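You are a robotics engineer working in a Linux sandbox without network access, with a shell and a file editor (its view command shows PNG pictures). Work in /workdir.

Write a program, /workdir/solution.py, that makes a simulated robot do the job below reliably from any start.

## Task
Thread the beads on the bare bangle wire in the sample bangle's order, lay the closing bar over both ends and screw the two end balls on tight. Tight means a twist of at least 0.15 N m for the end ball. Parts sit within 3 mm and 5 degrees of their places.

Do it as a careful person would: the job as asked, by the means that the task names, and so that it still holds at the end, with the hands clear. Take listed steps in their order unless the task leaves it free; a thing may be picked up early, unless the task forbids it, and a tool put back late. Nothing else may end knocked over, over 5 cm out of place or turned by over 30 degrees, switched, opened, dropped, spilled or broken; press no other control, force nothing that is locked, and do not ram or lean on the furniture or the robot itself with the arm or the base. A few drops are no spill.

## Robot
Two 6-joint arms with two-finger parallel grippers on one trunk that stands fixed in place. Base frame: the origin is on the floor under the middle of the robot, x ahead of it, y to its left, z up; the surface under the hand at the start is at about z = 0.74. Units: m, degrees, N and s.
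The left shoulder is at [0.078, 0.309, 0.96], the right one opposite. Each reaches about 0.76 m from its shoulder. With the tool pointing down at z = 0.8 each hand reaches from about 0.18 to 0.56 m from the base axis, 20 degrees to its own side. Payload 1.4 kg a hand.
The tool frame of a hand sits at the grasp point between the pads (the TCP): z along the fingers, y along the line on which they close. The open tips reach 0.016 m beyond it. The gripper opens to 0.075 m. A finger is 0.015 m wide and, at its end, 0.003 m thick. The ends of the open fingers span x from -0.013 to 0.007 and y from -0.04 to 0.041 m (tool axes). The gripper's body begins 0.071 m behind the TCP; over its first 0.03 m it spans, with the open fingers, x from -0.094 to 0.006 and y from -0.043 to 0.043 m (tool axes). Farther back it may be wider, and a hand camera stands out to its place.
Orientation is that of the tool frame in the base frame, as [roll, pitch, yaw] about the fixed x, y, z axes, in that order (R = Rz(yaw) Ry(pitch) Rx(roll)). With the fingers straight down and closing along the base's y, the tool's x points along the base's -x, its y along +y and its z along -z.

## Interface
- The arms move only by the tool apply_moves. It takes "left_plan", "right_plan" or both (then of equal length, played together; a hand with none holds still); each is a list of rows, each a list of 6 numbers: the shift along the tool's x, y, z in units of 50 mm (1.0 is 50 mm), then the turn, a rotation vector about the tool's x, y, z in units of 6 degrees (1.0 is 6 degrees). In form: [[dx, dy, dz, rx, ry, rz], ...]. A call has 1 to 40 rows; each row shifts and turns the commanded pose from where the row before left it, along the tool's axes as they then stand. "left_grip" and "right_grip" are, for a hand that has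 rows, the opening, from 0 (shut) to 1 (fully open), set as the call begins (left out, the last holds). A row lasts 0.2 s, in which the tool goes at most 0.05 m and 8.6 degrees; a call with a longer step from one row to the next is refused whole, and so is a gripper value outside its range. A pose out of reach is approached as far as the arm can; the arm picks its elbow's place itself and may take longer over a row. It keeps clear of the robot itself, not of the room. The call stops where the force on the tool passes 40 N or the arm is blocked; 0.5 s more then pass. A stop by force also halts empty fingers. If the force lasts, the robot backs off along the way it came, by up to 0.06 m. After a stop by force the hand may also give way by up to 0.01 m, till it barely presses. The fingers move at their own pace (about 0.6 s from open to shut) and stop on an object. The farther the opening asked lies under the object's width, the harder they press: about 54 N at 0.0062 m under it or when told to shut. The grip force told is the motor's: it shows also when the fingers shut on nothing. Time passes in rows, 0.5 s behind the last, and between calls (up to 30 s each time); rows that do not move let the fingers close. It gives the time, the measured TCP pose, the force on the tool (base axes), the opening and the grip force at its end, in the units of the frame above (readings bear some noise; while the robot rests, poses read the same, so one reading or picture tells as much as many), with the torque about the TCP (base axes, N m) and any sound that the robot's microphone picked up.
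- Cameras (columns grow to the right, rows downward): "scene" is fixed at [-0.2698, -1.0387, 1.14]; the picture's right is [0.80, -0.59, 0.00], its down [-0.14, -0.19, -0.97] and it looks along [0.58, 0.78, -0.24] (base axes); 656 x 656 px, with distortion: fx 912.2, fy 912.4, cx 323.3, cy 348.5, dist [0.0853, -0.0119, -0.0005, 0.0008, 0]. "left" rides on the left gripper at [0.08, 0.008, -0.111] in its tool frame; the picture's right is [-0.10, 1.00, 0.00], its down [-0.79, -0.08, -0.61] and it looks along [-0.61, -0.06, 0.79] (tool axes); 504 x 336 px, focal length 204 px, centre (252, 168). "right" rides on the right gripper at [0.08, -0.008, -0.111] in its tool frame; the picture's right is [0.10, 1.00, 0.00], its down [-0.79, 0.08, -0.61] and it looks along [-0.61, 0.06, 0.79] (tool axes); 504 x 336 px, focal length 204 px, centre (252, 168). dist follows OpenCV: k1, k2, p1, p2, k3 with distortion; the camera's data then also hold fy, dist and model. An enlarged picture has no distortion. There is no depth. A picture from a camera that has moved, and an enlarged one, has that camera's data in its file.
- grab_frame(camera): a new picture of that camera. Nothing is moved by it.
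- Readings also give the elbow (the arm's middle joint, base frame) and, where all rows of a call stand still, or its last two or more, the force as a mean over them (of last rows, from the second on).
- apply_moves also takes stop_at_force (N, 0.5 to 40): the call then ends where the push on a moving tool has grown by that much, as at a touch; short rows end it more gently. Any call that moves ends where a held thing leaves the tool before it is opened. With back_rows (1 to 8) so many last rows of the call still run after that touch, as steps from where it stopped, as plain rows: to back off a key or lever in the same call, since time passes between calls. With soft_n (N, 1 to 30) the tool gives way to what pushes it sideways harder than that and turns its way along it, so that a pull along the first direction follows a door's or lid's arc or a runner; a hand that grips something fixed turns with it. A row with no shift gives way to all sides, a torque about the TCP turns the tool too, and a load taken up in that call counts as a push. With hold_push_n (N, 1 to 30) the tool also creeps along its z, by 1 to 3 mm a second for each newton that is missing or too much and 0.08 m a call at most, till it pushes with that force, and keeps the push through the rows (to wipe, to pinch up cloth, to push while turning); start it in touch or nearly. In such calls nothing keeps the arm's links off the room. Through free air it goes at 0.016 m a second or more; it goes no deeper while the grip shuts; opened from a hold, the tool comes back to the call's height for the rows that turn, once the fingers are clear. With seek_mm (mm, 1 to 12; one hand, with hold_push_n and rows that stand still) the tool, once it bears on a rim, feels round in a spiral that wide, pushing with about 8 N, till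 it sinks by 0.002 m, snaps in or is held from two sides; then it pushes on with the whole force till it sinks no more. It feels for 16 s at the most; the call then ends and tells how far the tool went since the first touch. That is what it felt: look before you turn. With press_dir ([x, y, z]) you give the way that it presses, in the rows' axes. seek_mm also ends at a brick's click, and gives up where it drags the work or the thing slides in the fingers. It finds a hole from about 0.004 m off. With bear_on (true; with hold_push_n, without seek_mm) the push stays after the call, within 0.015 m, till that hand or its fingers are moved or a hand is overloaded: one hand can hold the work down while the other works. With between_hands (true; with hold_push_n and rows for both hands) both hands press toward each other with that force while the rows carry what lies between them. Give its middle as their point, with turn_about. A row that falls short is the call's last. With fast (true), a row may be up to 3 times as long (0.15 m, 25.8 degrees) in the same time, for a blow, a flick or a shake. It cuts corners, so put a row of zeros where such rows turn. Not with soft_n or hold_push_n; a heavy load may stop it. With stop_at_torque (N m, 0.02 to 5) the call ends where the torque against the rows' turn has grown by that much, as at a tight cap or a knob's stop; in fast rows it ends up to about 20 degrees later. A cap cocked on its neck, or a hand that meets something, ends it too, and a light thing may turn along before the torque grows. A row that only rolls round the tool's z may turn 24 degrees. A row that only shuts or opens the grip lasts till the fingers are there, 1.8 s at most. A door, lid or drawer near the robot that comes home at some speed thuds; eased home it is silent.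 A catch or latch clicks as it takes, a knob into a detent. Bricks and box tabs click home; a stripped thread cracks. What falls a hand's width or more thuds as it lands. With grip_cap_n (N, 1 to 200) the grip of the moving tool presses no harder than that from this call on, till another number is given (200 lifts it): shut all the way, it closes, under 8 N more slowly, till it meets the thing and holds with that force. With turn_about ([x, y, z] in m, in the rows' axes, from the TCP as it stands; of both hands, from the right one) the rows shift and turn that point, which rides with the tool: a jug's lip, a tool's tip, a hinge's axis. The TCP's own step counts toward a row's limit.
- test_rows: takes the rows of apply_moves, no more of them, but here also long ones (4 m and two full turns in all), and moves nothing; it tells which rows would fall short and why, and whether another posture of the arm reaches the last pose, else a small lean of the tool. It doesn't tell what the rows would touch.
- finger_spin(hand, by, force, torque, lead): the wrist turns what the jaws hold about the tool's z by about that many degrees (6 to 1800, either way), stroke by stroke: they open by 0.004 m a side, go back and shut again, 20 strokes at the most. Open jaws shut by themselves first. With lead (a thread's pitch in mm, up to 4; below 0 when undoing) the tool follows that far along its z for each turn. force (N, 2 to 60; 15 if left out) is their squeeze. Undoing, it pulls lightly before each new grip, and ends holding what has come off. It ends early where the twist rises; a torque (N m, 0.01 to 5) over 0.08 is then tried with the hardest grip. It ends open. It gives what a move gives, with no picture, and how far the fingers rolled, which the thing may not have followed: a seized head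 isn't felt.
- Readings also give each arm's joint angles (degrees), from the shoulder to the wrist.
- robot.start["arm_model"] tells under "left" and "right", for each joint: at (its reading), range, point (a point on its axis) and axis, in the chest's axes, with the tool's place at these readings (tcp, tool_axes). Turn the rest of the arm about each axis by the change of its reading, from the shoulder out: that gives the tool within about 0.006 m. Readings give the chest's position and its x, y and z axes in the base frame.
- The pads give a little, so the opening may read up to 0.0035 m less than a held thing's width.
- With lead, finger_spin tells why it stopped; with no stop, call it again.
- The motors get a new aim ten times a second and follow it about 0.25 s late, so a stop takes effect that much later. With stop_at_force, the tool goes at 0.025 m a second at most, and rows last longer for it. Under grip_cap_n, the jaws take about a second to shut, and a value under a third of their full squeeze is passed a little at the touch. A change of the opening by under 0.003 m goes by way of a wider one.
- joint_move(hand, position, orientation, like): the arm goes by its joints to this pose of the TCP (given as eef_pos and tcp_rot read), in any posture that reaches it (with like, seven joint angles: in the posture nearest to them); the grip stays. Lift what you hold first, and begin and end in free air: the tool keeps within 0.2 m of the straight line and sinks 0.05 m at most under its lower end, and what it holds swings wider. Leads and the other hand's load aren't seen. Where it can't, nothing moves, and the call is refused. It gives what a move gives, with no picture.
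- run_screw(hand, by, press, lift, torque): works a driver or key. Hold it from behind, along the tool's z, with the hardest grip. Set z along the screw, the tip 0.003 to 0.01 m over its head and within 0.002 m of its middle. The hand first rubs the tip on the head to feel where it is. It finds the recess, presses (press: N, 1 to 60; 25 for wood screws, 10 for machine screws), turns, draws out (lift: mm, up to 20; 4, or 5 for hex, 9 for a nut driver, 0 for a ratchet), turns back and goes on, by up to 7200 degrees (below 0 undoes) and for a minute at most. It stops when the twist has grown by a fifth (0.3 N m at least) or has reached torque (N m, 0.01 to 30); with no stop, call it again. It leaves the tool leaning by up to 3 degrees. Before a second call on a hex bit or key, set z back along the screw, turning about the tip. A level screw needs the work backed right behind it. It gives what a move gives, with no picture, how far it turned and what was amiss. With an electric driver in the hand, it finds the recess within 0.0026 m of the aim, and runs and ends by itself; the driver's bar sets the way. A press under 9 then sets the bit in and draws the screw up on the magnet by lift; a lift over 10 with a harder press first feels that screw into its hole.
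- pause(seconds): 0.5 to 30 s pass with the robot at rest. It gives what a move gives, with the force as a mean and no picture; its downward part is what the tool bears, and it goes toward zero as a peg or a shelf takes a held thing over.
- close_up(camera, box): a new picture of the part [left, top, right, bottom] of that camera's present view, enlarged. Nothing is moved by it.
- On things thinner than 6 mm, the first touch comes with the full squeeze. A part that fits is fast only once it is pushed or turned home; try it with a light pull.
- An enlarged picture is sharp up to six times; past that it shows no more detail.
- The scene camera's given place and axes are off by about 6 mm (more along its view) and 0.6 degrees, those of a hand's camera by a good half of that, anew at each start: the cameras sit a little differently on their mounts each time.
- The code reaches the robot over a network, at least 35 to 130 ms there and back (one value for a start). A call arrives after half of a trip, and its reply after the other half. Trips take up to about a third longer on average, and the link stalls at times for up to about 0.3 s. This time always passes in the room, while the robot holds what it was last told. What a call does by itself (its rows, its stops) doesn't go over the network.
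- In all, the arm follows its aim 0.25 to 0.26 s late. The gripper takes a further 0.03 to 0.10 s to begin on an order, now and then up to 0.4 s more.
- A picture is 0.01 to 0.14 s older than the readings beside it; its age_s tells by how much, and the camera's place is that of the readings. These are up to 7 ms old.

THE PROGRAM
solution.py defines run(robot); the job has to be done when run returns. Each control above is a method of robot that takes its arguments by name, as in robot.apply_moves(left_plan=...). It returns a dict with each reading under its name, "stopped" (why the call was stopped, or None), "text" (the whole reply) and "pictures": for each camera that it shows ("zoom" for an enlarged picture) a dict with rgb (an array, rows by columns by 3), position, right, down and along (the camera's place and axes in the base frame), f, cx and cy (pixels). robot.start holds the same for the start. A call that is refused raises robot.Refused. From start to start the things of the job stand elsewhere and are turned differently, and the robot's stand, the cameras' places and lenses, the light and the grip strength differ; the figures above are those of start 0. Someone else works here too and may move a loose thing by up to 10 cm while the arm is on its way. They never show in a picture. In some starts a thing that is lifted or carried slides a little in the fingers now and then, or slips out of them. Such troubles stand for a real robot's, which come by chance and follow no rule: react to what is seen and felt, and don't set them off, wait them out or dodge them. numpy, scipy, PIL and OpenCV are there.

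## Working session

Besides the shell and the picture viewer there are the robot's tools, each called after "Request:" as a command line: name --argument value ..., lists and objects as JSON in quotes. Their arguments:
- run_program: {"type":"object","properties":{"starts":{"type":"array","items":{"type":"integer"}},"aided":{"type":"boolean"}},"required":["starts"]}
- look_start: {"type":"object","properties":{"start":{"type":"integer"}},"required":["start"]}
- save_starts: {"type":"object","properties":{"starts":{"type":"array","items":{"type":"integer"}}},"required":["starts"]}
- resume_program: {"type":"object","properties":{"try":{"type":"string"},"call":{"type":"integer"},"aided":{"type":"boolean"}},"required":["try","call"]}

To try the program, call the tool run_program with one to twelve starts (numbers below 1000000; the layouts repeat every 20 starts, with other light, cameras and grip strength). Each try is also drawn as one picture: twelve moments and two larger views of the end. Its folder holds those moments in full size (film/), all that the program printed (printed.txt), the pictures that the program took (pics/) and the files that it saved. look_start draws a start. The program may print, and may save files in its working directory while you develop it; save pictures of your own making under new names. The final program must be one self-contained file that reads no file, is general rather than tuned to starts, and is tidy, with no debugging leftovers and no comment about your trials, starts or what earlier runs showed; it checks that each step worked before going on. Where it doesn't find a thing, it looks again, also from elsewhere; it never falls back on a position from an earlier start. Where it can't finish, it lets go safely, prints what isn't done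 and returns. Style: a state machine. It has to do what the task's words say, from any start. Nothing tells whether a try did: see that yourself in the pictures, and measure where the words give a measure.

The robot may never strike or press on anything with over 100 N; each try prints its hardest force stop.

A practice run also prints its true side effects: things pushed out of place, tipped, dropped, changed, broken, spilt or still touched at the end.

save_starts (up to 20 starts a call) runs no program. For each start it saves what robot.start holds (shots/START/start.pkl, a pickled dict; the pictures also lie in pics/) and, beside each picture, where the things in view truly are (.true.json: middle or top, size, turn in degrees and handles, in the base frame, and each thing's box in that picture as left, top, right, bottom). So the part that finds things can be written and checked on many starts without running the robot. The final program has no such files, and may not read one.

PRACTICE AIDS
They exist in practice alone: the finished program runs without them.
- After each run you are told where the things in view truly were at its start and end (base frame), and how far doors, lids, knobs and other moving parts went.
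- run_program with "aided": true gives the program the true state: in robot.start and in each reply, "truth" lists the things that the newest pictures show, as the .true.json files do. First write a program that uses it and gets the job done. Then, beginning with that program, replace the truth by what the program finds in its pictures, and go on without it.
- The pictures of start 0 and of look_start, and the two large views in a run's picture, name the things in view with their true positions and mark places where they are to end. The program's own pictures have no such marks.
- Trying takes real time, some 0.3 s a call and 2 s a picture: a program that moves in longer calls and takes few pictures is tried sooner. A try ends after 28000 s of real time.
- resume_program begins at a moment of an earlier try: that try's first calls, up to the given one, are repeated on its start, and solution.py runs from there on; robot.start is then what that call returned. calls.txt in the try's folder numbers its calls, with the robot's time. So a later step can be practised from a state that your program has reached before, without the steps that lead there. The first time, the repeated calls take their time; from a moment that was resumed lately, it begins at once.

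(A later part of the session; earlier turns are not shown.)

```bash
cd /workdir && cat src/48_table.py src/60_survey.py src/65_plan.py
```

```text
# ---------------------------------------------------------------- what is where

def hand_spheres(opening):
    """Spheres that cover the fingers, and others that cover the rest of the hand: x, y, z (tool axes) and radius."""
    outline = np.array([(0.007, -0.06), (0.007, 0.016), (-0.006, 0.016), (-0.075, -0.06)])
    edge = np.concatenate([np.linspace(a, b, n) for a, b, n in zip(outline, outline[1:], (16, 4, 20))])
    fingers = [(x, side * y, z, 0) for x, z in edge for side in (-1, 1) for y in (RADIUS + 0.002, opening / 2 + 0.0035)]
    body = [(x, y, -0.073, 0.002) for x in np.linspace(-0.092, 0.004, 6) for y in np.linspace(-0.041, 0.041, 5)]
    cube = [0.087, 0, -0.12] + np.array(list(itertools.product((-0.009, 0.009), (-0.017, 0, 0.017), (-0.009, 0.009)))) @ turn([0, 0.66, 0])
    camera = [(*corner, 0.004) for corner in cube] + [(x, 0, -0.125, 0.006) for x in (0.0, 0.02, 0.04, 0.06)]
    wrist = [(-0.044, 0, z, 0.034) for z in np.arange(-0.28, -0.1, 0.025)] + [(-0.1, 0, -0.19, 0.04)]
    return np.array(fingers), np.array(body + camera + wrist)


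class Table:
    """The things on the table, as last seen."""
    SURFACE = Block(TABLE_Z * UP, TABLE_Z, (4.0, 4.0))
    TRUNK = Block(np.zeros(3), 0.875, (0.33, 0.9))

    def __init__(self):
        self.cups, self.boards, self.parts = [], [], []
        self.bangle = self.sample = self.stand = None

    def find_fixtures(self, top):
        """Find the things that stay on the table."""
        stand = top.stand()
        if not (self.sample and self.sample.count):
            self.sample = Bangle(top.sample())
        self.stand, self.boards, self.cups = stand, self.boards or top.boards(), self.cups or top.cups()
        self.bangle = self.bangle or Bangle(np.eye(4))
        self.bangle.frame[:3, 3] = [*stand.middle[:2], WIRE_TOP_Z]

    def find_parts(self, top, sightings):
        bar = None if self.bangle.has_bar else top.bar()
        if bar is not None:
            self.parts = [part for part in self.parts if part.kind != 'bar'] + [Part('bar', bar)]
        groups = group_sightings([seen for seen in sightings if self.is_loose(seen)], 0.008)
        for group in sorted(groups, key=len, reverse=True):
            if len(group) > 1 or group[0].roundness > 0.7:
                self.add(group[0].kind, self.rest_point(group))

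    @property
    def fixtures(self):
        """The tall things: cups, the bangle, and the sample with its base and its back board."""
        frame, yaw = self.sample.frame, self.sample.yaw
        return self.cups + [self.bangle.block, Block(frame[:3, 3], TABLE_Z + 0.055, (0.055, 0.112), yaw),
                            Block(place(frame, [0.008, 0, 0]), SAMPLE_TOP_Z + 0.03, (0.036, 0.1), yaw)]

    def is_loose(self, seen):
        """Whether a sighting is of a part on the table, not of something on a tall thing before it."""
        line = np.linspace(seen.at(), seen.view.eye, 100)
        return all(b.gap(line).min() > 0 for b in self.fixtures + [p.block for p in self.parts if p.kind == 'bar'])

    def rest_point(self, group):
        on_stand = group[0].at(STAND_TOP_Z + 0.007)
        return on_stand if self.stand.beside(on_stand) < 0 else group[0].at(rest_height(group))

    def add(self, kind, point):
        if not any(norm(p.position - point) < 0.011 for p in self.parts):
            self.parts.append(Part(kind, upright(0, point)))

    def update(self, view, middle, radius):
        """Take the round parts about a place from a new picture. Returns the kinds and places of those it shows."""
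        found = [(s.kind, self.rest_point([s])) for s in sight_round_parts(view) if self.is_loose(s)]
        self.parts = [p for p in self.parts if p.kind == 'bar' or norm(p.position - middle) > radius
                      or any(p.kind == kind and norm(p.position - point) < 0.012 for kind, point in found)]
        for kind, point in found:
            self.add(kind, point)
        return found

    def blocks(self, without=None):
        return ([self.SURFACE, self.TRUNK, self.stand] + self.fixtures + self.boards
                + [p.block for p in self.parts if without is None or norm(p.position - without.position) > 0.01])

    def in_sight(self, eye, part):
        """Whether nothing stands between a camera and the upper half of a part."""
        line = np.linspace(part.position, eye, 60)[3:]
        return all(np.all((b.beside(line) > RADIUS) | (line[:, 2] > b.top)) for b in self.blocks(part))

    def room(self, goal, opening, part):
        """How much room the hand has when it is at a part. Down to -0.004 m it may still do."""
        fingers, rest = hand_spheres(opening)
        finger_points, rest_points = place(goal, fingers[:, :3]), place(goal, rest[:, :3])
        gaps = []
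        for block in self.blocks(part):
            finger_gap, rest_gap = block.gap(finger_points).min(), (block.gap(rest_points) - rest[:, 3]).min()
            if block.top > TABLE_Z + 0.03:
                gaps.append(min(finger_gap, rest_gap) - 0.009)
            else:
                gaps.append(2 * rest_gap - 0.004)
                if block.top > part.position[2] - part.depth + 0.004:
                    gaps.append(finger_gap)
        return min(gaps)

    def rise(self, tool, spheres):
        """By how much a tool pose must be raised so that these spheres pass well above everything."""
        points, radii = place(tool, spheres[:, :3]), spheres[:, 3]
        return max(np.max((b.top + 0.022 + radii - points[:, 2]) * (b.beside(points) < radii + 0.03), initial=0)
                   for b in self.blocks())

    def free_spots(self, room):
        """Bare places that both hands reach easily, the handiest first."""
        spots = np.array([(x, y, TABLE_Z) for x in np.arange(0.28, 0.46, 0.02) for y in np.arange(-0.2, 0.21, 0.02)])
        spots = spots[np.all([b.beside(spots) > room for b in self.blocks()[1:]], 0)]
        return spots[np.argsort(norm(spots[:, :2] - [0.34, 0]))]
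# ---------------------------------------------------------------- ways through the air

# Heading, pitch and place of the left hand for the look over the table; the right hand mirrors them.
SURVEY = [(0, -5, (0.30, 0.30, 1.00)), (0, 8, (0.46, 0.30, 0.98)), (0, 25, (0.53, 0.30, 0.98)),
          (-30, 22, (0.46, 0.08, 1.00)), (-25, 52, (0.42, 0.14, 1.00)), (-25, 35, (0.36, 0.14, 1.00)),
          (-45, 0, (0.31, 0.08, 1.00))]


def park_pose(arm):
    return pose(tool_rotation(arm.sign * 25, 10), [0.27, arm.sign * 0.42, 1.0])


def survey_views(arms, swing):
    """Pictures of the whole table. With a swing (degrees) about the arms' feet they are taken from elsewhere."""
    views = []
    for arm in arms:
        arm.move(park_pose(arm), opening=FULL_OPENING)
    for arm in arms:
        swung = upright(arm.sign * swing, arm.foot) @ upright(0, -arm.foot)
        for yaw, pitch, position in SURVEY:
            arm.move(swung @ pose(tool_rotation(arm.sign * yaw, pitch), np.multiply(position, [1, arm.sign, 1])), rest=1)
            views += [arm.look(box) for box in ([0, 0, 270, 180], [234, 0, 504, 180])]
        arm.table_tone = measure_table_tone([v for v in views if v.chain is arm])
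        arm.move(park_pose(arm))
    return views


def view_poses(arms, table, part, elevations):
    """Arms, with poses above all things, whose cameras see a part clear of the fingers."""
    for arm in sorted(arms, key=lambda a: norm(a.foot - part.position)):
        for swing, elevation in itertools.product((0, -30, 30, -60, 60), elevations):
            yaw = arm.bearing(part.position) + swing
            rotation = tool_rotation(yaw, 72 - elevation)
            eye, sight = rotation @ arm.mount[:3, 3], tool_rotation(yaw, 90 - elevation)[:, 2]
            goal = pose(rotation, part.position - eye + sight * (CLEAR_Z + eye[2] - part.position[2]) / sight[2])
            if table.in_sight(goal[:3, 3] + eye, part) and arm.reaches(goal):
                yield arm, goal


def front_poses(arms, bangle, pitch):
    """Arms, with poses, whose cameras see a whole bangle from before it: the less the pitch, the more from above."""
    for back, arm, swing in itertools.product((0, 0.06, 0.14), arms, (0, -15, 15, -30, 30)):
        rotation = tool_rotation(bangle.yaw + swing, pitch)
        goal = pose_with(rotation, [0.024, 0, 0.071], bangle.middle - back * level(bangle.yaw + swing))
        if arm.reaches(goal):
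            yield arm, goal


def way_to(arm, goal, table, load=None):
    """Poses that lead a hand to a goal, in one arch over whatever lies between."""
    first, last = arm.joints, arm.solve(goal, arm.zero)[0]
    spheres = np.concatenate([*hand_spheres(arm.opening), np.zeros((0, 4)) if load is None else load])
    coarse = np.array([arm.true(q) for q in np.linspace(first, last, 6)])
    lengths = [max(norm(b[:3, 3] - a[:3, 3]) / 0.027, norm(turn_vector(a[:3, :3].T @ b[:3, :3])) / 0.11)
               for a, b in zip(coarse, coarse[1:])]
    poses = [arm.true(q) for q in np.linspace(first, last, 2 + int(sum(lengths)))]
    heights = np.array([p[2, 3] + table.rise(p, spheres) for p in poses])
    heights = np.minimum(np.maximum.accumulate(heights), np.maximum.accumulate(heights[::-1])[::-1])
    return [arm.true(arm.solve(shifted(p, (z - p[2, 3]) * UP), q, spare=0.012)[0])
            for p, z, q in zip(poses, heights, np.linspace(first, last, len(poses)))]
# ---------------------------------------------------------------- choosing grasps

PICK_PITCHES = (-35, -20, 0, 20, 25, 30, 35, 40, 45, 50, 53)
RELEASE_PITCHES = np.arange(-35, 51)


class Grasp:
    """How a hand holds a part, or is to: frame is the part's, in the tool's axes, with its x ahead of the hand."""

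    def __init__(self, arm, part, rotation, point):
        self.arm, self.part, self.rotation, self.point = arm, part, rotation, point
        self.opening = self.frame = None
        self.saw(pose(rotation.T @ part.frame[:3, :3], point))

    def saw(self, frame):
        axis = frame[:3, 2]
        if self.part.kind != 'ball' and axis[0] + axis[2] > 0:
            axis = -axis
        across = frame[:3, 1] * np.sign(frame[1, 1]) if self.part.kind == 'bar' else np.array([1e-3, 1, 0])
        ahead = unit(np.cross(across, axis))
        self.frame = pose(np.transpose([ahead, np.cross(axis, ahead), axis]), frame[:3, 3])

    @property
    def held_at(self):
        return self.arm.here @ self.frame

    def tool_for(self, yaw, position):
        """The tool pose that holds the part upright at a position."""
        return upright(yaw, position) @ np.linalg.inv(self.frame)

    def release(self):
        """How many more grasps the part needs if it is set down as well as can be, and the pitch for that."""
        ups = -level(RELEASE_PITCHES)[:, :2] @ self.frame[[2, 0], 2]
        ups = ups if self.part.kind == 'ball' else np.abs(ups)
        if ups.max() > 0.96:
            return 1, RELEASE_PITCHES[ups.argmax()]
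        if np.abs(ups).min() < 0.14:
            return 2, RELEASE_PITCHES[np.abs(ups).argmin()]
        return 3, RELEASE_PITCHES[np.abs(ups).argmax()]

    def delivery(self, bangle):
        """The heading from which the hand can put the part on the wire, or None.

        Round parts come best from before the other end: the span of the ends then gives the truest distance.
        """
        x, y, z = self.frame[:3, 2]
        if not (15 <= np.degrees(np.arctan2(-x, -z)) <= 58 and abs(y) < 0.25):
            return None
        over = bangle.tip(bangle.end) + 0.035 * UP
        angles = np.array([90, -90]) if self.part.kind == 'bar' else bangle.end * np.array([20, 10, 30, 0, 40, -10, 50])
        for yaw in bangle.yaw + angles:
            if all(self.arm.reaches(self.tool_for(yaw - stroke, over)) for stroke in {0, 45 * (self.part.kind == 'ball')}):
                return yaw
        return None


def grip_point(pitch, depth):
    """Where a part's middle sits on the pads (tool axes) when their lowest corner is so far below it."""
    sine, cosine = abs(np.sin(np.radians(pitch))), np.cos(np.radians(pitch))
    inward = min(depth / (sine + cosine), 0.0048)
    across = min((depth - inward * cosine) / max(sine, 1e-3), 0.0065) if pitch else 0.0065
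    return np.array([0.007 - across if pitch > 0 else across - 0.006, 0, 0.016 - inward])


def grasp_options(arms, part):
    """Ways to take a part: what speaks against each, how many more grasps it leaves to do, and the grasp.

    The bar sets the hand's heading, so there the hand may lean sideways to reach farther.
    """
    step, leans = (180, (0, 4, 8)) if part.kind == 'bar' else (10, (0,))
    yaws = heading(part.frame[:3, 0]) + np.arange(0, 360, step)
    for arm, yaw, pitch, lean in itertools.product(arms, yaws, PICK_PITCHES, np.radians(leans)):
        swing, far = wrap(yaw - arm.bearing(part.position)), norm((part.position - arm.foot)[:2])
        if abs(swing) < 125 and far < 0.53 + 0.26 * (np.sin(np.radians(pitch)) * np.cos(np.radians(swing)) + lean):
            rotation = turn(-np.sign(swing) * lean * level(yaw)) @ tool_rotation(yaw, pitch)
            grasp = Grasp(arm, part, rotation, grip_point(pitch, part.depth - 0.0005 - 0.01 * lean))
            tried = sum(np.exp(-norm(turn_vector(r.T @ rotation)) / 0.3) for r in part.tried)
            cost = abs(swing) / 40 + abs(pitch - 38) / 15 + 20 * (max(far - 0.5, 0) + lean) + 4 * tried
            more = grasp.release()[0]
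            yield from ((cost + 10 * n, n, grasp) for n in ((0, 1) if more == 1 else (more,)))


def plan_grasp(arms, table, part, most=3):
    """The best grasp of a part after which it needs at most so many more, or None."""
    best, least, deliverable = None, np.inf, {}
    for cost, more, grasp in sorted(grasp_options(arms, part), key=lambda option: option[0]):
        if more > most or cost >= least:
            continue
        arm, goal = grasp.arm, pose_with(grasp.rotation, grasp.point, part.position)
        key = (arm, *np.round(grasp.frame[:3, 2], 2))
        if not more and key not in deliverable:
            deliverable[key] = grasp.delivery(table.bangle) is not None
        if not (more or deliverable[key]):
            continue
        cost += 3 * (not table.in_sight(place(goal, arm.mount[:3, 3]), part))
        for opening, narrow in ((0.032, 0), (0.024, 1)):
            room = table.room(goal, opening, part)
            total = cost + narrow + (max(0.007 - room, 0) / 0.002) ** 2
            if room > -0.004 and total < least and arm.reaches(goal, spare=0.005):
                best, least, grasp.opening = grasp, total, opening
    return best


def plan_drag(arms, table, part):
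    """An arm, its pose with the lower open finger hooked over a part, and a shift that brings the part nearer."""
    for arm in sorted(arms, key=lambda a: norm(a.foot - part.position)):
        for pitch, swing, roll in itertools.product((60, 68, 76), (0, -10, 10, -25, 25, -40, 40), (90, -90)):
            yaw = arm.bearing(part.position) + swing
            finger = np.array([0, -np.sign(roll) * (FULL_OPENING / 2 + 0.003), 0.008])
            goal = pose_with(tool_rotation(yaw, pitch, roll), finger, part.position + part.depth * UP + 0.005 * level(yaw))
            shift = -0.04 * level(yaw)
            if (all(table.room(shifted(goal, t * shift), FULL_OPENING, part) > -0.004 for t in (0, 0.5, 1))
                    and arm.reaches(shifted(goal, 0.01 * UP), spare=0.005)):
                return arm, goal, shift
    raise Trouble(f'the {part} is out of reach')


class Swing:
    """The widest clockwise swing of a hand round a ball on the wire.

    The hand's errors change along the swing, so the ball's place is kept for each heading.
    """
    PITCH = 35
    POINT = np.array([0.002, 0, 0.0105])

    def __init__(self, arms, ball):
        self.curve = np.array([ball])
        swings = [(arm, [yaw for yaw in arm.bearing(ball) + np.arange(72, -73, -8)
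                         if arm.reaches(self.tool_at(yaw, 0.005), spare=0.015)]) for arm in arms]
        self.arm, yaws = max(swings, key=lambda swing: len(swing[1]) - norm(swing[0].foot - ball))
        if len(yaws) < 5:
            raise Trouble('no hand can swing round the end ball')
        self.first, self.last = yaws[0], yaws[-1]

    def ball_at(self, yaw):
        return np.polyval(self.curve, yaw)

    def saw(self, yaw, ball):
        self.curve[-1] += ball - self.ball_at(yaw)

    def tool_at(self, yaw, above=0.0, point=POINT):
        return pose_with(tool_rotation(yaw, self.PITCH), point, self.ball_at(yaw) + above * UP)


def plan_set_down(arms, table, grasp, regrasp):
    """A tool pose that lays the held part on the table; for a regrasp, so that the next grasp is a better one."""
    more, pitch = grasp.release()
    fallback = None
    for spot in table.free_spots(0.06 if grasp.part.kind == 'bar' else 0.035)[:12]:
        for swing in sorted(range(-120, 121, 15), key=abs):
            rotation = tool_rotation(grasp.arm.bearing(spot) + swing, pitch)
            laid = Part(grasp.part.kind, pose(rotation @ grasp.frame[:3, :3], spot))
            laid.frame[2, 3] += laid.depth
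            goal = pose_with(rotation, grasp.frame[:3, 3], laid.position)
            if table.room(goal, 0.032, laid) > 0 and grasp.arm.reaches(shifted(goal, 0.02 * UP)):
                if not regrasp or plan_grasp(arms, table, laid, more - 1):
                    return goal
                fallback = goal if fallback is None else fallback
    if fallback is None:
        raise Trouble(f'there is no place to set the {grasp.part} down')
    return fallback
```

```bash
cd /workdir && python3 build.py dev.py exp.py && python3 -c "import ast;ast.parse(open('solution.py').read())" && cat summ.py sunk.py show.py build.py && nproc && free -g
```

```text
import sys,glob,re
for f in sorted(glob.glob(f'/workdir/runs/{sys.argv[1]}*/trace.txt')):
    L=open(f).read().split('\n'); last=[l for l in L if '>>' in l][-1]
    print('==',f.split('/')[-2],last)
    cnt=sn=''; seen={}; out=0
    for l in L:
        if '>>' in l: cnt=l.split()[-1]; sn=l.split()[6]
        if '##' in l or ('!!' in l and 'torque grew' not in l):
            key=(cnt,re.sub(r'[\d\.\-]+','',l)[:60]); seen[key]=seen.get(key,0)+1
            if seen[key]<=2 and out<16: print('  ',f'n={cnt} snap={sn}',l[:170]); out+=1
import re,glob,sys
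num=lambda s:[round(float(x),1) for x in re.findall(r'-?\d+\.?\d*',s)]
for f in sorted(glob.glob(f'runs/{sys.argv[1]}*/trace.txt')):
    L=open(f).read().split('\n'); print(f); cur=None; side=fars=kind=''
    for l in L:
        if ' pick left' in l or ' pick right' in l: side=l.split()[2][0]+str(round(180-num(l.split('[')[2])[1]))
        if '] inspect ' in l: kind=l.split()[2][:3]
        if '>>' in l:
            if cur: print('  ',cur[:int(sys.argv[2]) if len(sys.argv)>2 else 200])
            cur=None
            if '>> thread' in l or '>> start_ball' in l: cur=f"{l.split()[0]} n={l.split()[-1]} {side} {kind}:"; first=True
        elif cur and 'sunk' in l: est=num(l.split('sunk')[1]); pend=True
        elif cur and ' true ' in l and '[' in l[6:]:
            t=num(l.split('true')[1])
            if first: cur+=' err(%.1f,%.1f,%.1f) tilt %g'%(t[0]-est[0],t[1]-est[1],t[2]-est[2],t[3]); first=False; last=None
            s=' %s%.0f,%.0f,%.0f'%('^' if est[2]>.8 else '',*t[:3])
            if s!=last: cur+=s
            last=s
import core
from lg import *
def draw(v,gain=1.0):
    im=np.clip(bgr(v)*gain,0,255).astype(np.uint8); best={}
    best=v.l.get('dots',{})
    for name,(sup,P) in best.items():
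        for p in P[::2 if name=="JOINED" else 1]: cv2.circle(im,tuple(np.round(np.clip(p,-999,999)*16).astype(int).tolist()),9,(0,255,0),-1,cv2.LINE_AA,4)
    if v.tool is not None: im=np.ascontiguousarray(im[::-1,::-1])
    return im,' '.join(f'{b[0]:.2f}' for b in best.values())
def show(items,cols=5,out='tmp/a.jpg',width=1750):
    d=[draw(v) for _,v in items]
    mont([x[0] if x[0].shape[0]<400 else x[0][110:547] for x in d],out,cols,min(504,width//cols),[f"{i} {v.tag} {x[1]}" for (i,v),x in zip(items,d)])
if __name__=='__main__':
    a=sys.argv[1:]; cols=int(a.pop()) if len(a)%2 else 5; items=[]
    for run,idx in zip(a[::2],a[1::2]):
        L=load(run); items+=[(i,L[i]) for i in eval(idx) if i<len(L)]
    show(items,cols)
import glob,sys
parts=[open(f).read().strip('\n') for f in sorted(glob.glob('/workdir/src/*.py'))]
open('/workdir/core.py','w').write('\n\n\n'.join(parts)+'\nnote=print\n')
open('/workdir/solution.py','w').write('\n\n\n'.join(parts+[open(f).read().strip('\n') for f in sys.argv[1:]])+'\n')
2
               total        used        free      shared  buff/cache   available
Mem:               3           0           3           0           0           3
Swap:              0           0           0
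```

Request:
run_program --starts '[110,112,113,118]' --aided true

```text
start 110: the program ran to its end; ended at 719 s after 484 calls; force stops 0; side effects: none; picture: runs/027_start110/film.png
truly, at the start (base frame, m): teal bead middle [0.49, -0.086, 0.753], turned -47.0 degrees; white bead middle [0.501, 0.003, 0.753], turned -146.0 degrees; pink bead middle [0.355, 0.268, 0.746], turned -94.0 degrees; yellow bead middle [0.47, -0.205, 0.753], turned 88.0 degrees; white bead middle [0.254, 0.038, 0.746], turned 8.0 degrees; purple bead middle [0.657, 0.394, 0.746], turned -168.0 degrees; teal bead middle [0.51, -0.245, 0.746], turned -14.0 degrees; white bead middle [0.477, 0.28, 0.753], turned 119.0 degrees; pink bead middle [0.303, 0.274, 0.746], turned 15.0 degrees; yellow bead middle [0.336, 0.141, 0.746], turned -70.0 degrees; white bead middle [0.583, -0.09, 0.753], turned 89.0 degrees; purple bead middle [0.631, 0.226, 0.746], turned 101.0 degrees; closing bar middle [0.544, 0.48, 0.758], turned -129.0 degrees; end ball middle [0.389, 0.171, 0.747], turned -99.0 degrees; end ball middle [0.391, 0.046, 0.747], turned 44.0 degrees; orange bead middle [0.454, -0.127, 0.753], turned -90.0 degrees
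truly, at the end (base frame, m): teal bead middle [0.498, 0.121, 0.789], turned -29.0 degrees; white bead middle [0.498, 0.065, 0.836], turned 171.0 degrees; pink bead middle [0.498, 0.065, 0.811], turned -100.0 degrees; yellow bead middle [0.498, 0.065, 0.824], turned 65.0 degrees; white bead middle [0.498, 0.137, 0.836], turned -50.0 degrees; purple bead middle [0.498, 0.136, 0.849], turned -160.0 degrees; teal bead middle [0.498, 0.081, 0.789], turned -20.0 degrees; white bead middle [0.498, 0.131, 0.799], turned 149.0 degrees; pink bead middle [0.498, 0.135, 0.811], turned 93.0 degrees; yellow bead middle [0.498, 0.137, 0.824], turned -9.0 degrees; white bead middle [0.498, 0.071, 0.799], turned 74.0 degrees; purple bead middle [0.498, 0.064, 0.848], turned 86.0 degrees; closing bar middle [0.498, 0.101, 0.857], turned 90.0 degrees; end ball middle [0.498, 0.137, 0.874], turned -101.0 degrees; end ball middle [0.391, 0.046, 0.747], turned 44.0 degrees; bare bangle wire middle [0.498, 0.101, 0.821], turned -90.0 degrees
solution.py:1486: UserWarning: Gimbal lock detected. Setting third angle to zero since it is not possible to uniquely determine all angles.
  state = state()
line_up: the end ball is not in the fingers as it was
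line_up: the end ball is not in the fingers as it was
start_ball: the end ball has not caught the thread

start 112: the program ran to its end; ended at 652 s after 481 calls; force stops 0; side effects: none; picture: runs/027_start112/film.png
truly, at the start (base frame, m): teal bead middle [0.639, -0.208, 0.746], turned 165.0 degrees; white bead middle [0.535, -0.34, 0.746], turned -136.0 degrees; pink bead middle [0.415, -0.05, 0.746], turned 161.0 degrees; yellow bead middle [0.34, -0.218, 0.746], turned -113.0 degrees; white bead middle [0.599, -0.079, 0.753], turned 30.0 degrees; purple bead middle [0.433, 0.436, 0.746], turned 65.0 degrees; teal bead middle [0.579, -0.276, 0.753], turned 145.0 degrees; white bead middle [0.392, 0.088, 0.746], turned 59.0 degrees; pink bead middle [0.335, 0.227, 0.746], turned 47.0 degrees; yellow bead middle [0.566, 0.279, 0.753], turned 92.0 degrees; white bead middle [0.356, 0.038, 0.746], turned -71.0 degrees; purple bead middle [0.669, 0.007, 0.746], turned 138.0 degrees; closing bar middle [0.555, 0.436, 0.758], turned -88.0 degrees; end ball middle [0.283, 0.276, 0.747], turned -2.0 degrees; end ball middle [0.608, -0.164, 0.754], turned 72.0 degrees; bare bangle wire middle [0.498, 0.0, 0.821], turned -90.0 degrees
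truly, at the end (base frame, m): teal bead middle [0.496, 0.022, 0.789], turned 180.0 degrees; white bead middle [0.498, -0.028, 0.799], turned -156.0 degrees; pink bead middle [0.498, -0.033, 0.811], turned 107.0 degrees; yellow bead middle [0.498, -0.034, 0.824], turned -163.0 degrees; white bead middle [0.498, -0.034, 0.836], turned -9.0 degrees; purple bead middle [0.496, 0.038, 0.848], turned 71.0 degrees; teal bead middle [0.498, -0.019, 0.789], turned 144.0 degrees; white bead middle [0.496, 0.031, 0.799], turned 117.0 degrees; pink bead middle [0.496, 0.036, 0.811], turned 102.0 degrees; yellow bead middle [0.495, 0.037, 0.824], turned 121.0 degrees; white bead middle [0.496, 0.037, 0.836], turned -100.0 degrees; purple bead middle [0.499, -0.035, 0.848], turned 148.0 degrees; closing bar middle [0.498, 0.002, 0.857], turned 92.0 degrees; end ball middle [0.496, 0.038, 0.874], turned 36.0 degrees; end ball middle [0.607, -0.164, 0.754], turned 72.0 degrees; bare bangle wire middle [0.497, 0.002, 0.821], turned -88.0 degrees

start 113: the program ran to its end; ended at 793 s after 506 calls; force stops 0; side effects: none; picture: runs/027_start113/film.png
truly, at the start (base frame, m): teal bead middle [0.557, -0.28, 0.753], turned 175.0 degrees; white bead middle [0.528, -0.167, 0.753], turned -145.0 degrees; pink bead middle [0.301, 0.158, 0.746], turned -61.0 degrees; yellow bead middle [0.414, -0.053, 0.746], turned -171.0 degrees; white bead middle [0.489, -0.297, 0.753], turned -138.0 degrees; purple bead middle [0.355, -0.012, 0.746], turned -40.0 degrees; teal bead middle [0.684, -0.074, 0.746], turned 142.0 degrees; white bead middle [0.61, 0.191, 0.746], turned 139.0 degrees; pink bead middle [0.406, 0.202, 0.753], turned 158.0 degrees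; yellow bead middle [0.724, 0.149, 0.746], turned -12.0 degrees; white bead middle [0.356, -0.103, 0.746], turned 28.0 degrees; purple bead middle [0.323, 0.196, 0.746], turned -62.0 degrees; closing bar middle [0.51, 0.328, 0.758], turned -83.0 degrees; end ball middle [0.664, 0.132, 0.747], turned -124.0 degrees; end ball middle [0.652, -0.237, 0.747], turned -78.0 degrees; bead dish middle [0.478, 0.516, 0.76], turned -90.0 degrees
truly, at the end (base frame, m): teal bead middle [0.498, -0.07, 0.789], turned 158.0 degrees; white bead middle [0.498, -0.085, 0.836], turned -179.0 degrees; pink bead middle [0.498, -0.084, 0.811], turned -144.0 degrees; yellow bead middle [0.498, -0.085, 0.824], turned -142.0 degrees; white bead middle [0.498, -0.079, 0.799], turned -166.0 degrees; purple bead middle [0.497, -0.086, 0.848], turned -11.0 degrees; teal bead middle [0.497, -0.029, 0.789], turned 160.0 degrees; white bead middle [0.497, -0.02, 0.799], turned 179.0 degrees; pink bead middle [0.497, -0.015, 0.811], turned -164.0 degrees; yellow bead middle [0.497, -0.014, 0.824], turned 29.0 degrees; white bead middle [0.497, -0.014, 0.836], turned 99.0 degrees; purple bead middle [0.497, -0.014, 0.848], turned 8.0 degrees; closing bar middle [0.498, -0.049, 0.857], turned 90.0 degrees; end ball middle [0.497, -0.014, 0.874], turned -130.0 degrees; end ball middle [0.652, -0.237, 0.747], turned -78.0 degrees; bare bangle wire middle [0.498, -0.05, 0.821], turned -89.0 degrees
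line_up: the wire is not where it was
line_up: the wire is not where it was
line_up: the wire is not where it was

start 118: the program ran to its end; ended at 785 s after 529 calls; force stops 0; side effects: none; picture: runs/027_start118/film.png
truly, at the start (base frame, m): teal bead middle [0.584, -0.463, 0.746], turned 97.0 degrees; white bead middle [0.301, -0.238, 0.746], turned 144.0 degrees; pink bead middle [0.335, 0.245, 0.746], turned 5.0 degrees; yellow bead middle [0.702, -0.06, 0.746], turned 91.0 degrees; white bead middle [0.454, -0.402, 0.746], turned -72.0 degrees; purple bead middle [0.522, 0.141, 0.753], turned -4.0 degrees; teal bead middle [0.51, -0.207, 0.753], turned -87.0 degrees; white bead middle [0.464, 0.132, 0.753], turned 19.0 degrees; pink bead middle [0.348, 0.392, 0.746], turned -85.0 degrees; yellow bead middle [0.332, 0.011, 0.746], turned -11.0 degrees; white bead middle [0.317, -0.298, 0.746], turned -123.0 degrees; purple bead middle [0.598, -0.009, 0.746], turned -99.0 degrees; closing bar middle [0.538, 0.392, 0.758], turned -113.0 degrees; end ball middle [0.264, 0.141, 0.747], turned -67.0 degrees; end ball middle [0.521, -0.32, 0.754], turned -136.0 degrees; red bead middle [0.451, -0.185, 0.753], turned -87.0 degrees
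truly, at the end (base frame, m): teal bead middle [0.498, -0.07, 0.789], turned -107.0 degrees; white bead middle [0.496, -0.013, 0.836], turned 116.0 degrees; pink bead middle [0.498, -0.085, 0.811], turned 22.0 degrees; yellow bead middle [0.499, -0.086, 0.824], turned 58.0 degrees; white bead middle [0.498, -0.079, 0.799], turned -87.0 degrees; purple bead middle [0.496, -0.013, 0.848], turned 36.0 degrees; teal bead middle [0.496, -0.03, 0.789], turned -77.0 degrees; white bead middle [0.496, -0.021, 0.799], turned 47.0 degrees; pink bead middle [0.496, -0.015, 0.811], turned -92.0 degrees; yellow bead middle [0.496, -0.014, 0.824], turned 55.0 degrees; white bead middle [0.499, -0.086, 0.836], turned 178.0 degrees; purple bead middle [0.499, -0.086, 0.848], turned -89.0 degrees; closing bar middle [0.498, -0.049, 0.857], turned 92.0 degrees; end ball middle [0.496, -0.014, 0.874], turned -169.0 degrees; end ball middle [0.521, -0.32, 0.754], turned -136.0 degrees; bare bangle wire middle [0.497, -0.05, 0.821], turned -88.0 degrees
pick: the teal bead is not where it was
inspect: the teal bead is not where it was
solution.py:1486: UserWarning: Gimbal lock detected. Setting third angle to zero since it is not possible to uniquely determine all angles.
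  state = state()
line_up: the wire is not where it was
line_up: the wire is not where it was
```

```bash
cd /workdir && python3 summ.py 027 && python3 sunk.py 027 170
```

```text
== 027_start110 [155] >> measure_swing call 484 snap 145 t=719 real=573 13
   n=13 snap=131 [145] ## line_up: the end ball is not in the fingers as it was
   n=13 snap=135 [148] ## line_up: the end ball is not in the fingers as it was
   n=13 snap=140 [152] ## start_ball: the end ball has not caught the thread
== 027_start112 [141] >> measure_swing call 481 snap 127 t=652 real=507 13
== 027_start113 [163] >> measure_swing call 506 snap 147 t=793 real=584 13
   n=4 snap=44 [68] ## line_up: the wire is not where it was
   n=4 snap=48 [72] ## line_up: the wire is not where it was
== 027_start118 [160] >> measure_swing call 529 snap 153 t=784 real=596 13
   n=0 snap=6 [31] ## pick: the teal bead is not where it was
   n=0 snap=9 [33] ## inspect: the teal bead is not where it was
   n=1 snap=35 [56] ## line_up: the wire is not where it was
   n=1 snap=39 [59] ## line_up: the wire is not where it was
runs/027_start110/trace.txt
   [36] n=0 r40 tea: err(0.4,0.3,1.9) tilt 1 ^-1,0,3 -1,-0,-8
   [49] n=1 r40 tea: err(-1.6,-0.4,1.6) tilt 1 ^-3,-1,3 -1,-0,-4 -1,-0,-11
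   [57] n=2 l40 whi: err(-0.1,-0.8,0.2) tilt 0 ^-1,-1,3 -1,0,-7 -1,0,-11
   [65] n=3 r40 whi: err(0.5,0.1,-1.2) tilt 1 ^-1,-0,1 -1,-0,-12
   [73] n=4 l40 pin: err(0.0,0.2,0.8) tilt 0 ^-2,1,3 -1,0,-5 -1,-1,-14
   [81] n=5 l40 pin: err(0.8,0.3,-0.9) tilt 1 ^0,0,1 0,0,-9
   [89] n=6 l40 yel: err(0.6,-0.5,0.9) tilt 0 ^-1,-1,3 -0,-1,-8
   [97] n=7 r40 yel: err(0.9,0.3,0.1) tilt 2 ^0,0,5 -0,1,-6 -0,1,-10
   [105] n=8 r40 whi: err(0.4,0.7,0.1) tilt 1 ^-1,0,2 -1,-0,-8
   [113] n=9 r45 whi: err(0.3,0.5,0.7) tilt 2 ^1,2,6 -1,-0,-8
   [121] n=10 l40 pur: err(0.1,-0.5,-0.6) tilt 0 ^-1,-1,1 -1,0,-7 -1,0,-12
   [129] n=11 l40 pur: err(-0.4,-0.2,0.1) tilt 1 ^-2,0,2 -1,-0,-6 -1,-0,-11
   [137] n=12 l40 pur: err(-2.1,0.1,0.9) tilt 0 ^-1,-0,4 -1,-1,-8
   [152] n=13 l40 end: err(3.5,-0.4,-1.0) tilt 12 ^4,-0,0 6,-1,-0 5,-5,-2 ^4,-5,6
   [155] n=13 l40 end: err(1.6,-1.4,-1.5) tilt 0 ^-0,-1,-0 0,0,-0 1,-0,-0 ^0,0,-0
runs/027_start112/trace.txt
   [36] n=0 r40 tea: err(0.0,0.0,1.2) tilt 180 ^-1,0,4 -1,0,-7
   [44] n=1 r40 tea: err(0.0,0.8,1.2) tilt 0 ^-1,1,3 -1,-0,-5 -0,1,-9
   [52] n=2 l40 whi: err(0.0,0.1,1.0) tilt 1 ^-1,-1,3 -0,-1,-7 0,1,-12
   [60] n=3 r40 whi: err(-0.6,0.5,0.4) tilt 0 ^-2,0,2 -1,-0,-5 -1,-0,-9
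   [68] n=4 l35 pin: err(-1.0,0.4,1.7) tilt 1 ^-2,-0,4 -1,-1,-7
   [76] n=5 r40 pin: err(1.2,0.8,0.6) tilt 1 ^0,0,3 1,3,0 ^-3,1,3 -1,2,-1 1,1,-2 -1,-0,-14
   [84] n=6 l40 yel: err(0.2,0.6,-0.3) tilt 1 ^-2,1,2 -1,0,-8
   [92] n=7 r40 yel: err(-0.1,-0.1,1.3) tilt 0 ^-1,-0,3 -0,1,-6 0,0,-11
   [100] n=8 r40 whi: err(-0.9,2.7,-0.9) tilt 1 ^-2,2,1 -1,0,-7 -1,0,-8
   [108] n=9 r40 whi: err(0.1,0.8,0.7) tilt 1 ^-1,1,3 -1,1,-5 -1,1,-9
   [116] n=10 l40 pur: err(-0.9,0.1,0.2) tilt 1 ^0,-2,5 -0,-1,-1 0,1,-10
   [124] n=11 l45 pur: err(-0.3,0.3,0.7) tilt 1 ^-1,1,2 -0,1,-8
   [132] n=12 l40 pur: err(-4.4,1.1,-0.6) tilt 0 ^-4,1,2 -3,1,0 0,0,-6 0,0,-12
   [141] n=13 l40 end: err(1.2,0.2,1.4) tilt 0 ^0,1,4 0,0,-0 0,-0,-0
runs/027_start113/trace.txt
   [36] n=0 r45 tea: err(0.7,-0.3,-0.6) tilt 0 ^0,0,1 0,0,-7
   [44] n=1 r40 tea: err(-1.3,0.0,0.1) tilt 0 ^-2,0,3 -1,-0,-8
   [52] n=2 l40 whi: err(0.7,-0.6,-0.7) tilt 2 ^0,-2,4 -1,0,-10
   [60] n=3 r40 whi: err(0.6,-0.3,0.2) tilt 0 -1,-0,1 -1,-0,-7
   [80] n=4 l40 pin: err(-0.1,0.7,-0.5) tilt 1 ^-1,-1,3 -1,0,-10
   [88] n=5 r40 pin: err(0.6,0.4,0.6) tilt 1 ^-0,1,2 0,0,-8
   [96] n=6 l45 yel: err(0.1,-1.1,0.1) tilt 1 ^-1,-1,2 -0,-1,-9
   [104] n=7 l40 yel: err(0.4,0.8,1.2) tilt 1 ^-1,1,3 -0,1,-7
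   [112] n=8 l40 whi: err(-0.3,0.0,-0.5) tilt 1 ^-2,-0,2 -0,-1,-6 -0,-1,-10
   [120] n=9 r40 whi: err(0.6,0.5,0.5) tilt 1 ^-0,1,2 -1,-0,-7 -1,-0,-12
   [128] n=10 l40 pur: err(-1.2,-0.6,-0.3) tilt 1 -3,0,0 -1,0,-4 -1,-1,-11
   [136] n=11 l40 pur: err(-0.4,0.6,1.6) tilt 1 ^-1,1,3 -1,1,-6
   [144] n=12 l40 pur: err(-3.7,0.1,1.2) tilt 1 ^-3,-0,2 -2,2,-0 -1,2,-0 -0,1,-0 1,1,-8
   [163] n=13 l35 end: err(0.6,0.6,0.5) tilt 1 ^0,1,2 0,0,-0 -0,0,-0
runs/027_start118/trace.txt
   [40] n=0 r40 tea: err(0.6,-0.3,-0.4) tilt 1 ^-1,-1,1 0,0,-8
   [63] n=1 l40 tea: err(-0.1,-0.2,0.6) tilt 1 ^-2,0,3 -1,-0,-7
   [71] n=2 l40 whi: err(0.9,-0.6,0.0) tilt 1 ^-0,-1,1 -0,-1,-8
   [79] n=3 r40 whi: err(0.0,0.3,0.8) tilt 179 ^-1,1,3 -1,-0,-8
   [87] n=4 l40 pin: err(0.7,-0.4,-0.1) tilt 1 ^-1,-2,2 -1,0,-10
   [95] n=5 l40 pin: err(-0.2,-0.9,-0.1) tilt 0 ^-2,-1,1 -1,-0,-6 0,-1,-11
   [103] n=6 l40 yel: err(0.5,0.6,0.3) tilt 1 ^-1,0,3 -0,-1,-8
   [111] n=7 r50 yel: err(0.2,-0.7,-0.3) tilt 5 ^-1,-0,2 -1,-0,-7 -0,1,-11
   [119] n=8 r40 whi: err(-0.4,0.2,0.5) tilt 1 ^-2,-0,3 -1,0,-5 -1,0,-9
   [127] n=9 r40 whi: err(-0.1,0.1,-0.5) tilt 0 ^-1,1,1 -1,-0,-8
   [135] n=10 l40 pur: err(0.5,-0.7,0.0) tilt 1 ^-0,-1,1 0,-2,0 0,-2,-1 1,-1,-1 ^-2,-0,1 -1,-1,-1 -1,0,-4 -1,0,-10
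   [143] n=11 l40 pur: err(1.0,0.6,1.8) tilt 1 ^0,0,4 -0,1,-6
   [151] n=12 l40 pur: err(-3.6,0.1,2.0) tilt 1 ^-2,1,8 -1,0,-4 -1,0,-8
   [160] n=13 r40 end: err(2.0,-0.1,-0.3) tilt 0 0,-0,0 0,-0,-0
```

```bash
cd /workdir && grep -n -A45 'snap 126 ' runs/027_start110/trace.txt | cut -c1-200; python3 show.py 027_start110 "[143,144,145,146,147,148,149,150,151,152]" 027_start113 "[66,67,68,72,76]" 5
```

```text
408:[138] >> choose call 430 snap 126 t=644 real=477 13
409-[138] >> inspect call 430 snap 127 t=644 real=477 13
410-[140] inspect end ball 0.841 [ 386.88  168.42  747.13] [ 0.00  0.00  1.00]
411-[140] >> plan call 434 snap 128 t=650 real=481 13
412-[140] >> pick call 434 snap 129 t=650 real=481 13
413-[140] pick left [-23.62 140.00  -0.00] [  1.83   0.00  11.20] 0.032
414-[141]   fit 0.82 [-2.38  0.44 -0.73] [20.46 -1.87 32.56] [ 1.59  0.12  0.00]
415-[142]   fit 0.85 [-0.60  0.12  0.07] [ 10.26   1.02  19.85] [ 0.63 -0.26 -0.00]
416-[143]   fit 0.9 [-1.17  1.04  0.20] [ 2.53 -0.21 10.22] [-0.21 -1.41 -0.00]
417-[143] >> lift call 441 snap 130 t=659 real=487 13
418-[144] held 0.78 [ 1.67  0.15  9.36] [ 0.00  0.00 -0.00] 0.015
419-[144] >> line_up call 444 snap 131 t=662 real=489 13
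420-[145] wire 0.586 [ 493.13   97.11  864.74] -0.446
421-[145] held 0.32 [ 1.54 -0.06  9.26] [-0.00 -0.00  0.00] 0.015
422-[145] ## line_up: the end ball is not in the fingers as it was
423-[145] >> recover call 446 snap 132 t=666 real=493 13
424-[145] >> find_wire call 447 snap 133 t=668 real=495 13
425-[146] wire 0.554 [ 493.33   99.29  864.39] -1.295
426-[146] >> lift call 449 snap 134 t=670 real=499 13
427-[147] held 0.53 [ 1.64  0.22  9.35] [ 0.00  0.00 -0.00] 0.015
428-[147] >> line_up call 451 snap 135 t=674 real=501 13
429-[148] wire 0.591 [ 492.89   97.03  864.64] -0.516
430-[148] held 0.34 [ 1.60 -0.10  9.31] [-0.00  0.00  0.00] 0.015
431-[148] ## line_up: the end ball is not in the fingers as it was
432-[148] >> recover call 453 snap 136 t=676 real=504 13
433-[148] >> find_wire call 454 snap 137 t=678 real=505 13
434-[149] wire 0.546 [ 493.49   99.95  864.70] -1.335
435-[149] >> lift call 456 snap 138 t=680 real=509 13
436-[150] held 0.55 [ 1.64  0.19  9.36] [ 0.00  0.00 -0.00] 0.015
437-[150] >> line_up call 458 snap 139 t=683 real=511 13
438-[151] wire 0.595 [ 492.67   96.87  864.55] -0.661
439-[151] held 0.4 [ 1.59  0.39  9.34] [ 0.00  0.00 -0.00] 0.015
440-[152] wire 0.574 [ 493.10   97.11  864.74] -0.938
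441-[152] held 0.45 [ 2.07  0.12  9.64] [-0.00 12.00 -0.00] 0.015
442-[152] >> start_ball call 462 snap 140 t=687 real=516 13
443-[152]   above
444-[152]   sunk [ 0.63  0.07  1.54]
445-[152]   true [ 4.11 -0.33  0.50] 12
446-[152]   sunk [ 1.96 -0.60 -0.88]
447-[152]   true [ 6.00 -0.97 -0.50] 12
448-[152]   sunk [ 2.42 -0.71 -1.32]
449-[152]   true [ 4.72 -4.76 -1.50] 13
450-[152]   sunk [ 1.32 -1.36  6.75]
451-[152]   true [ 3.46 -5.39  6.50] 12
452-[152] ## start_ball: the end ball has not caught the thread
453-[152] >> recover call 467 snap 141 t=697 real=535 13
```

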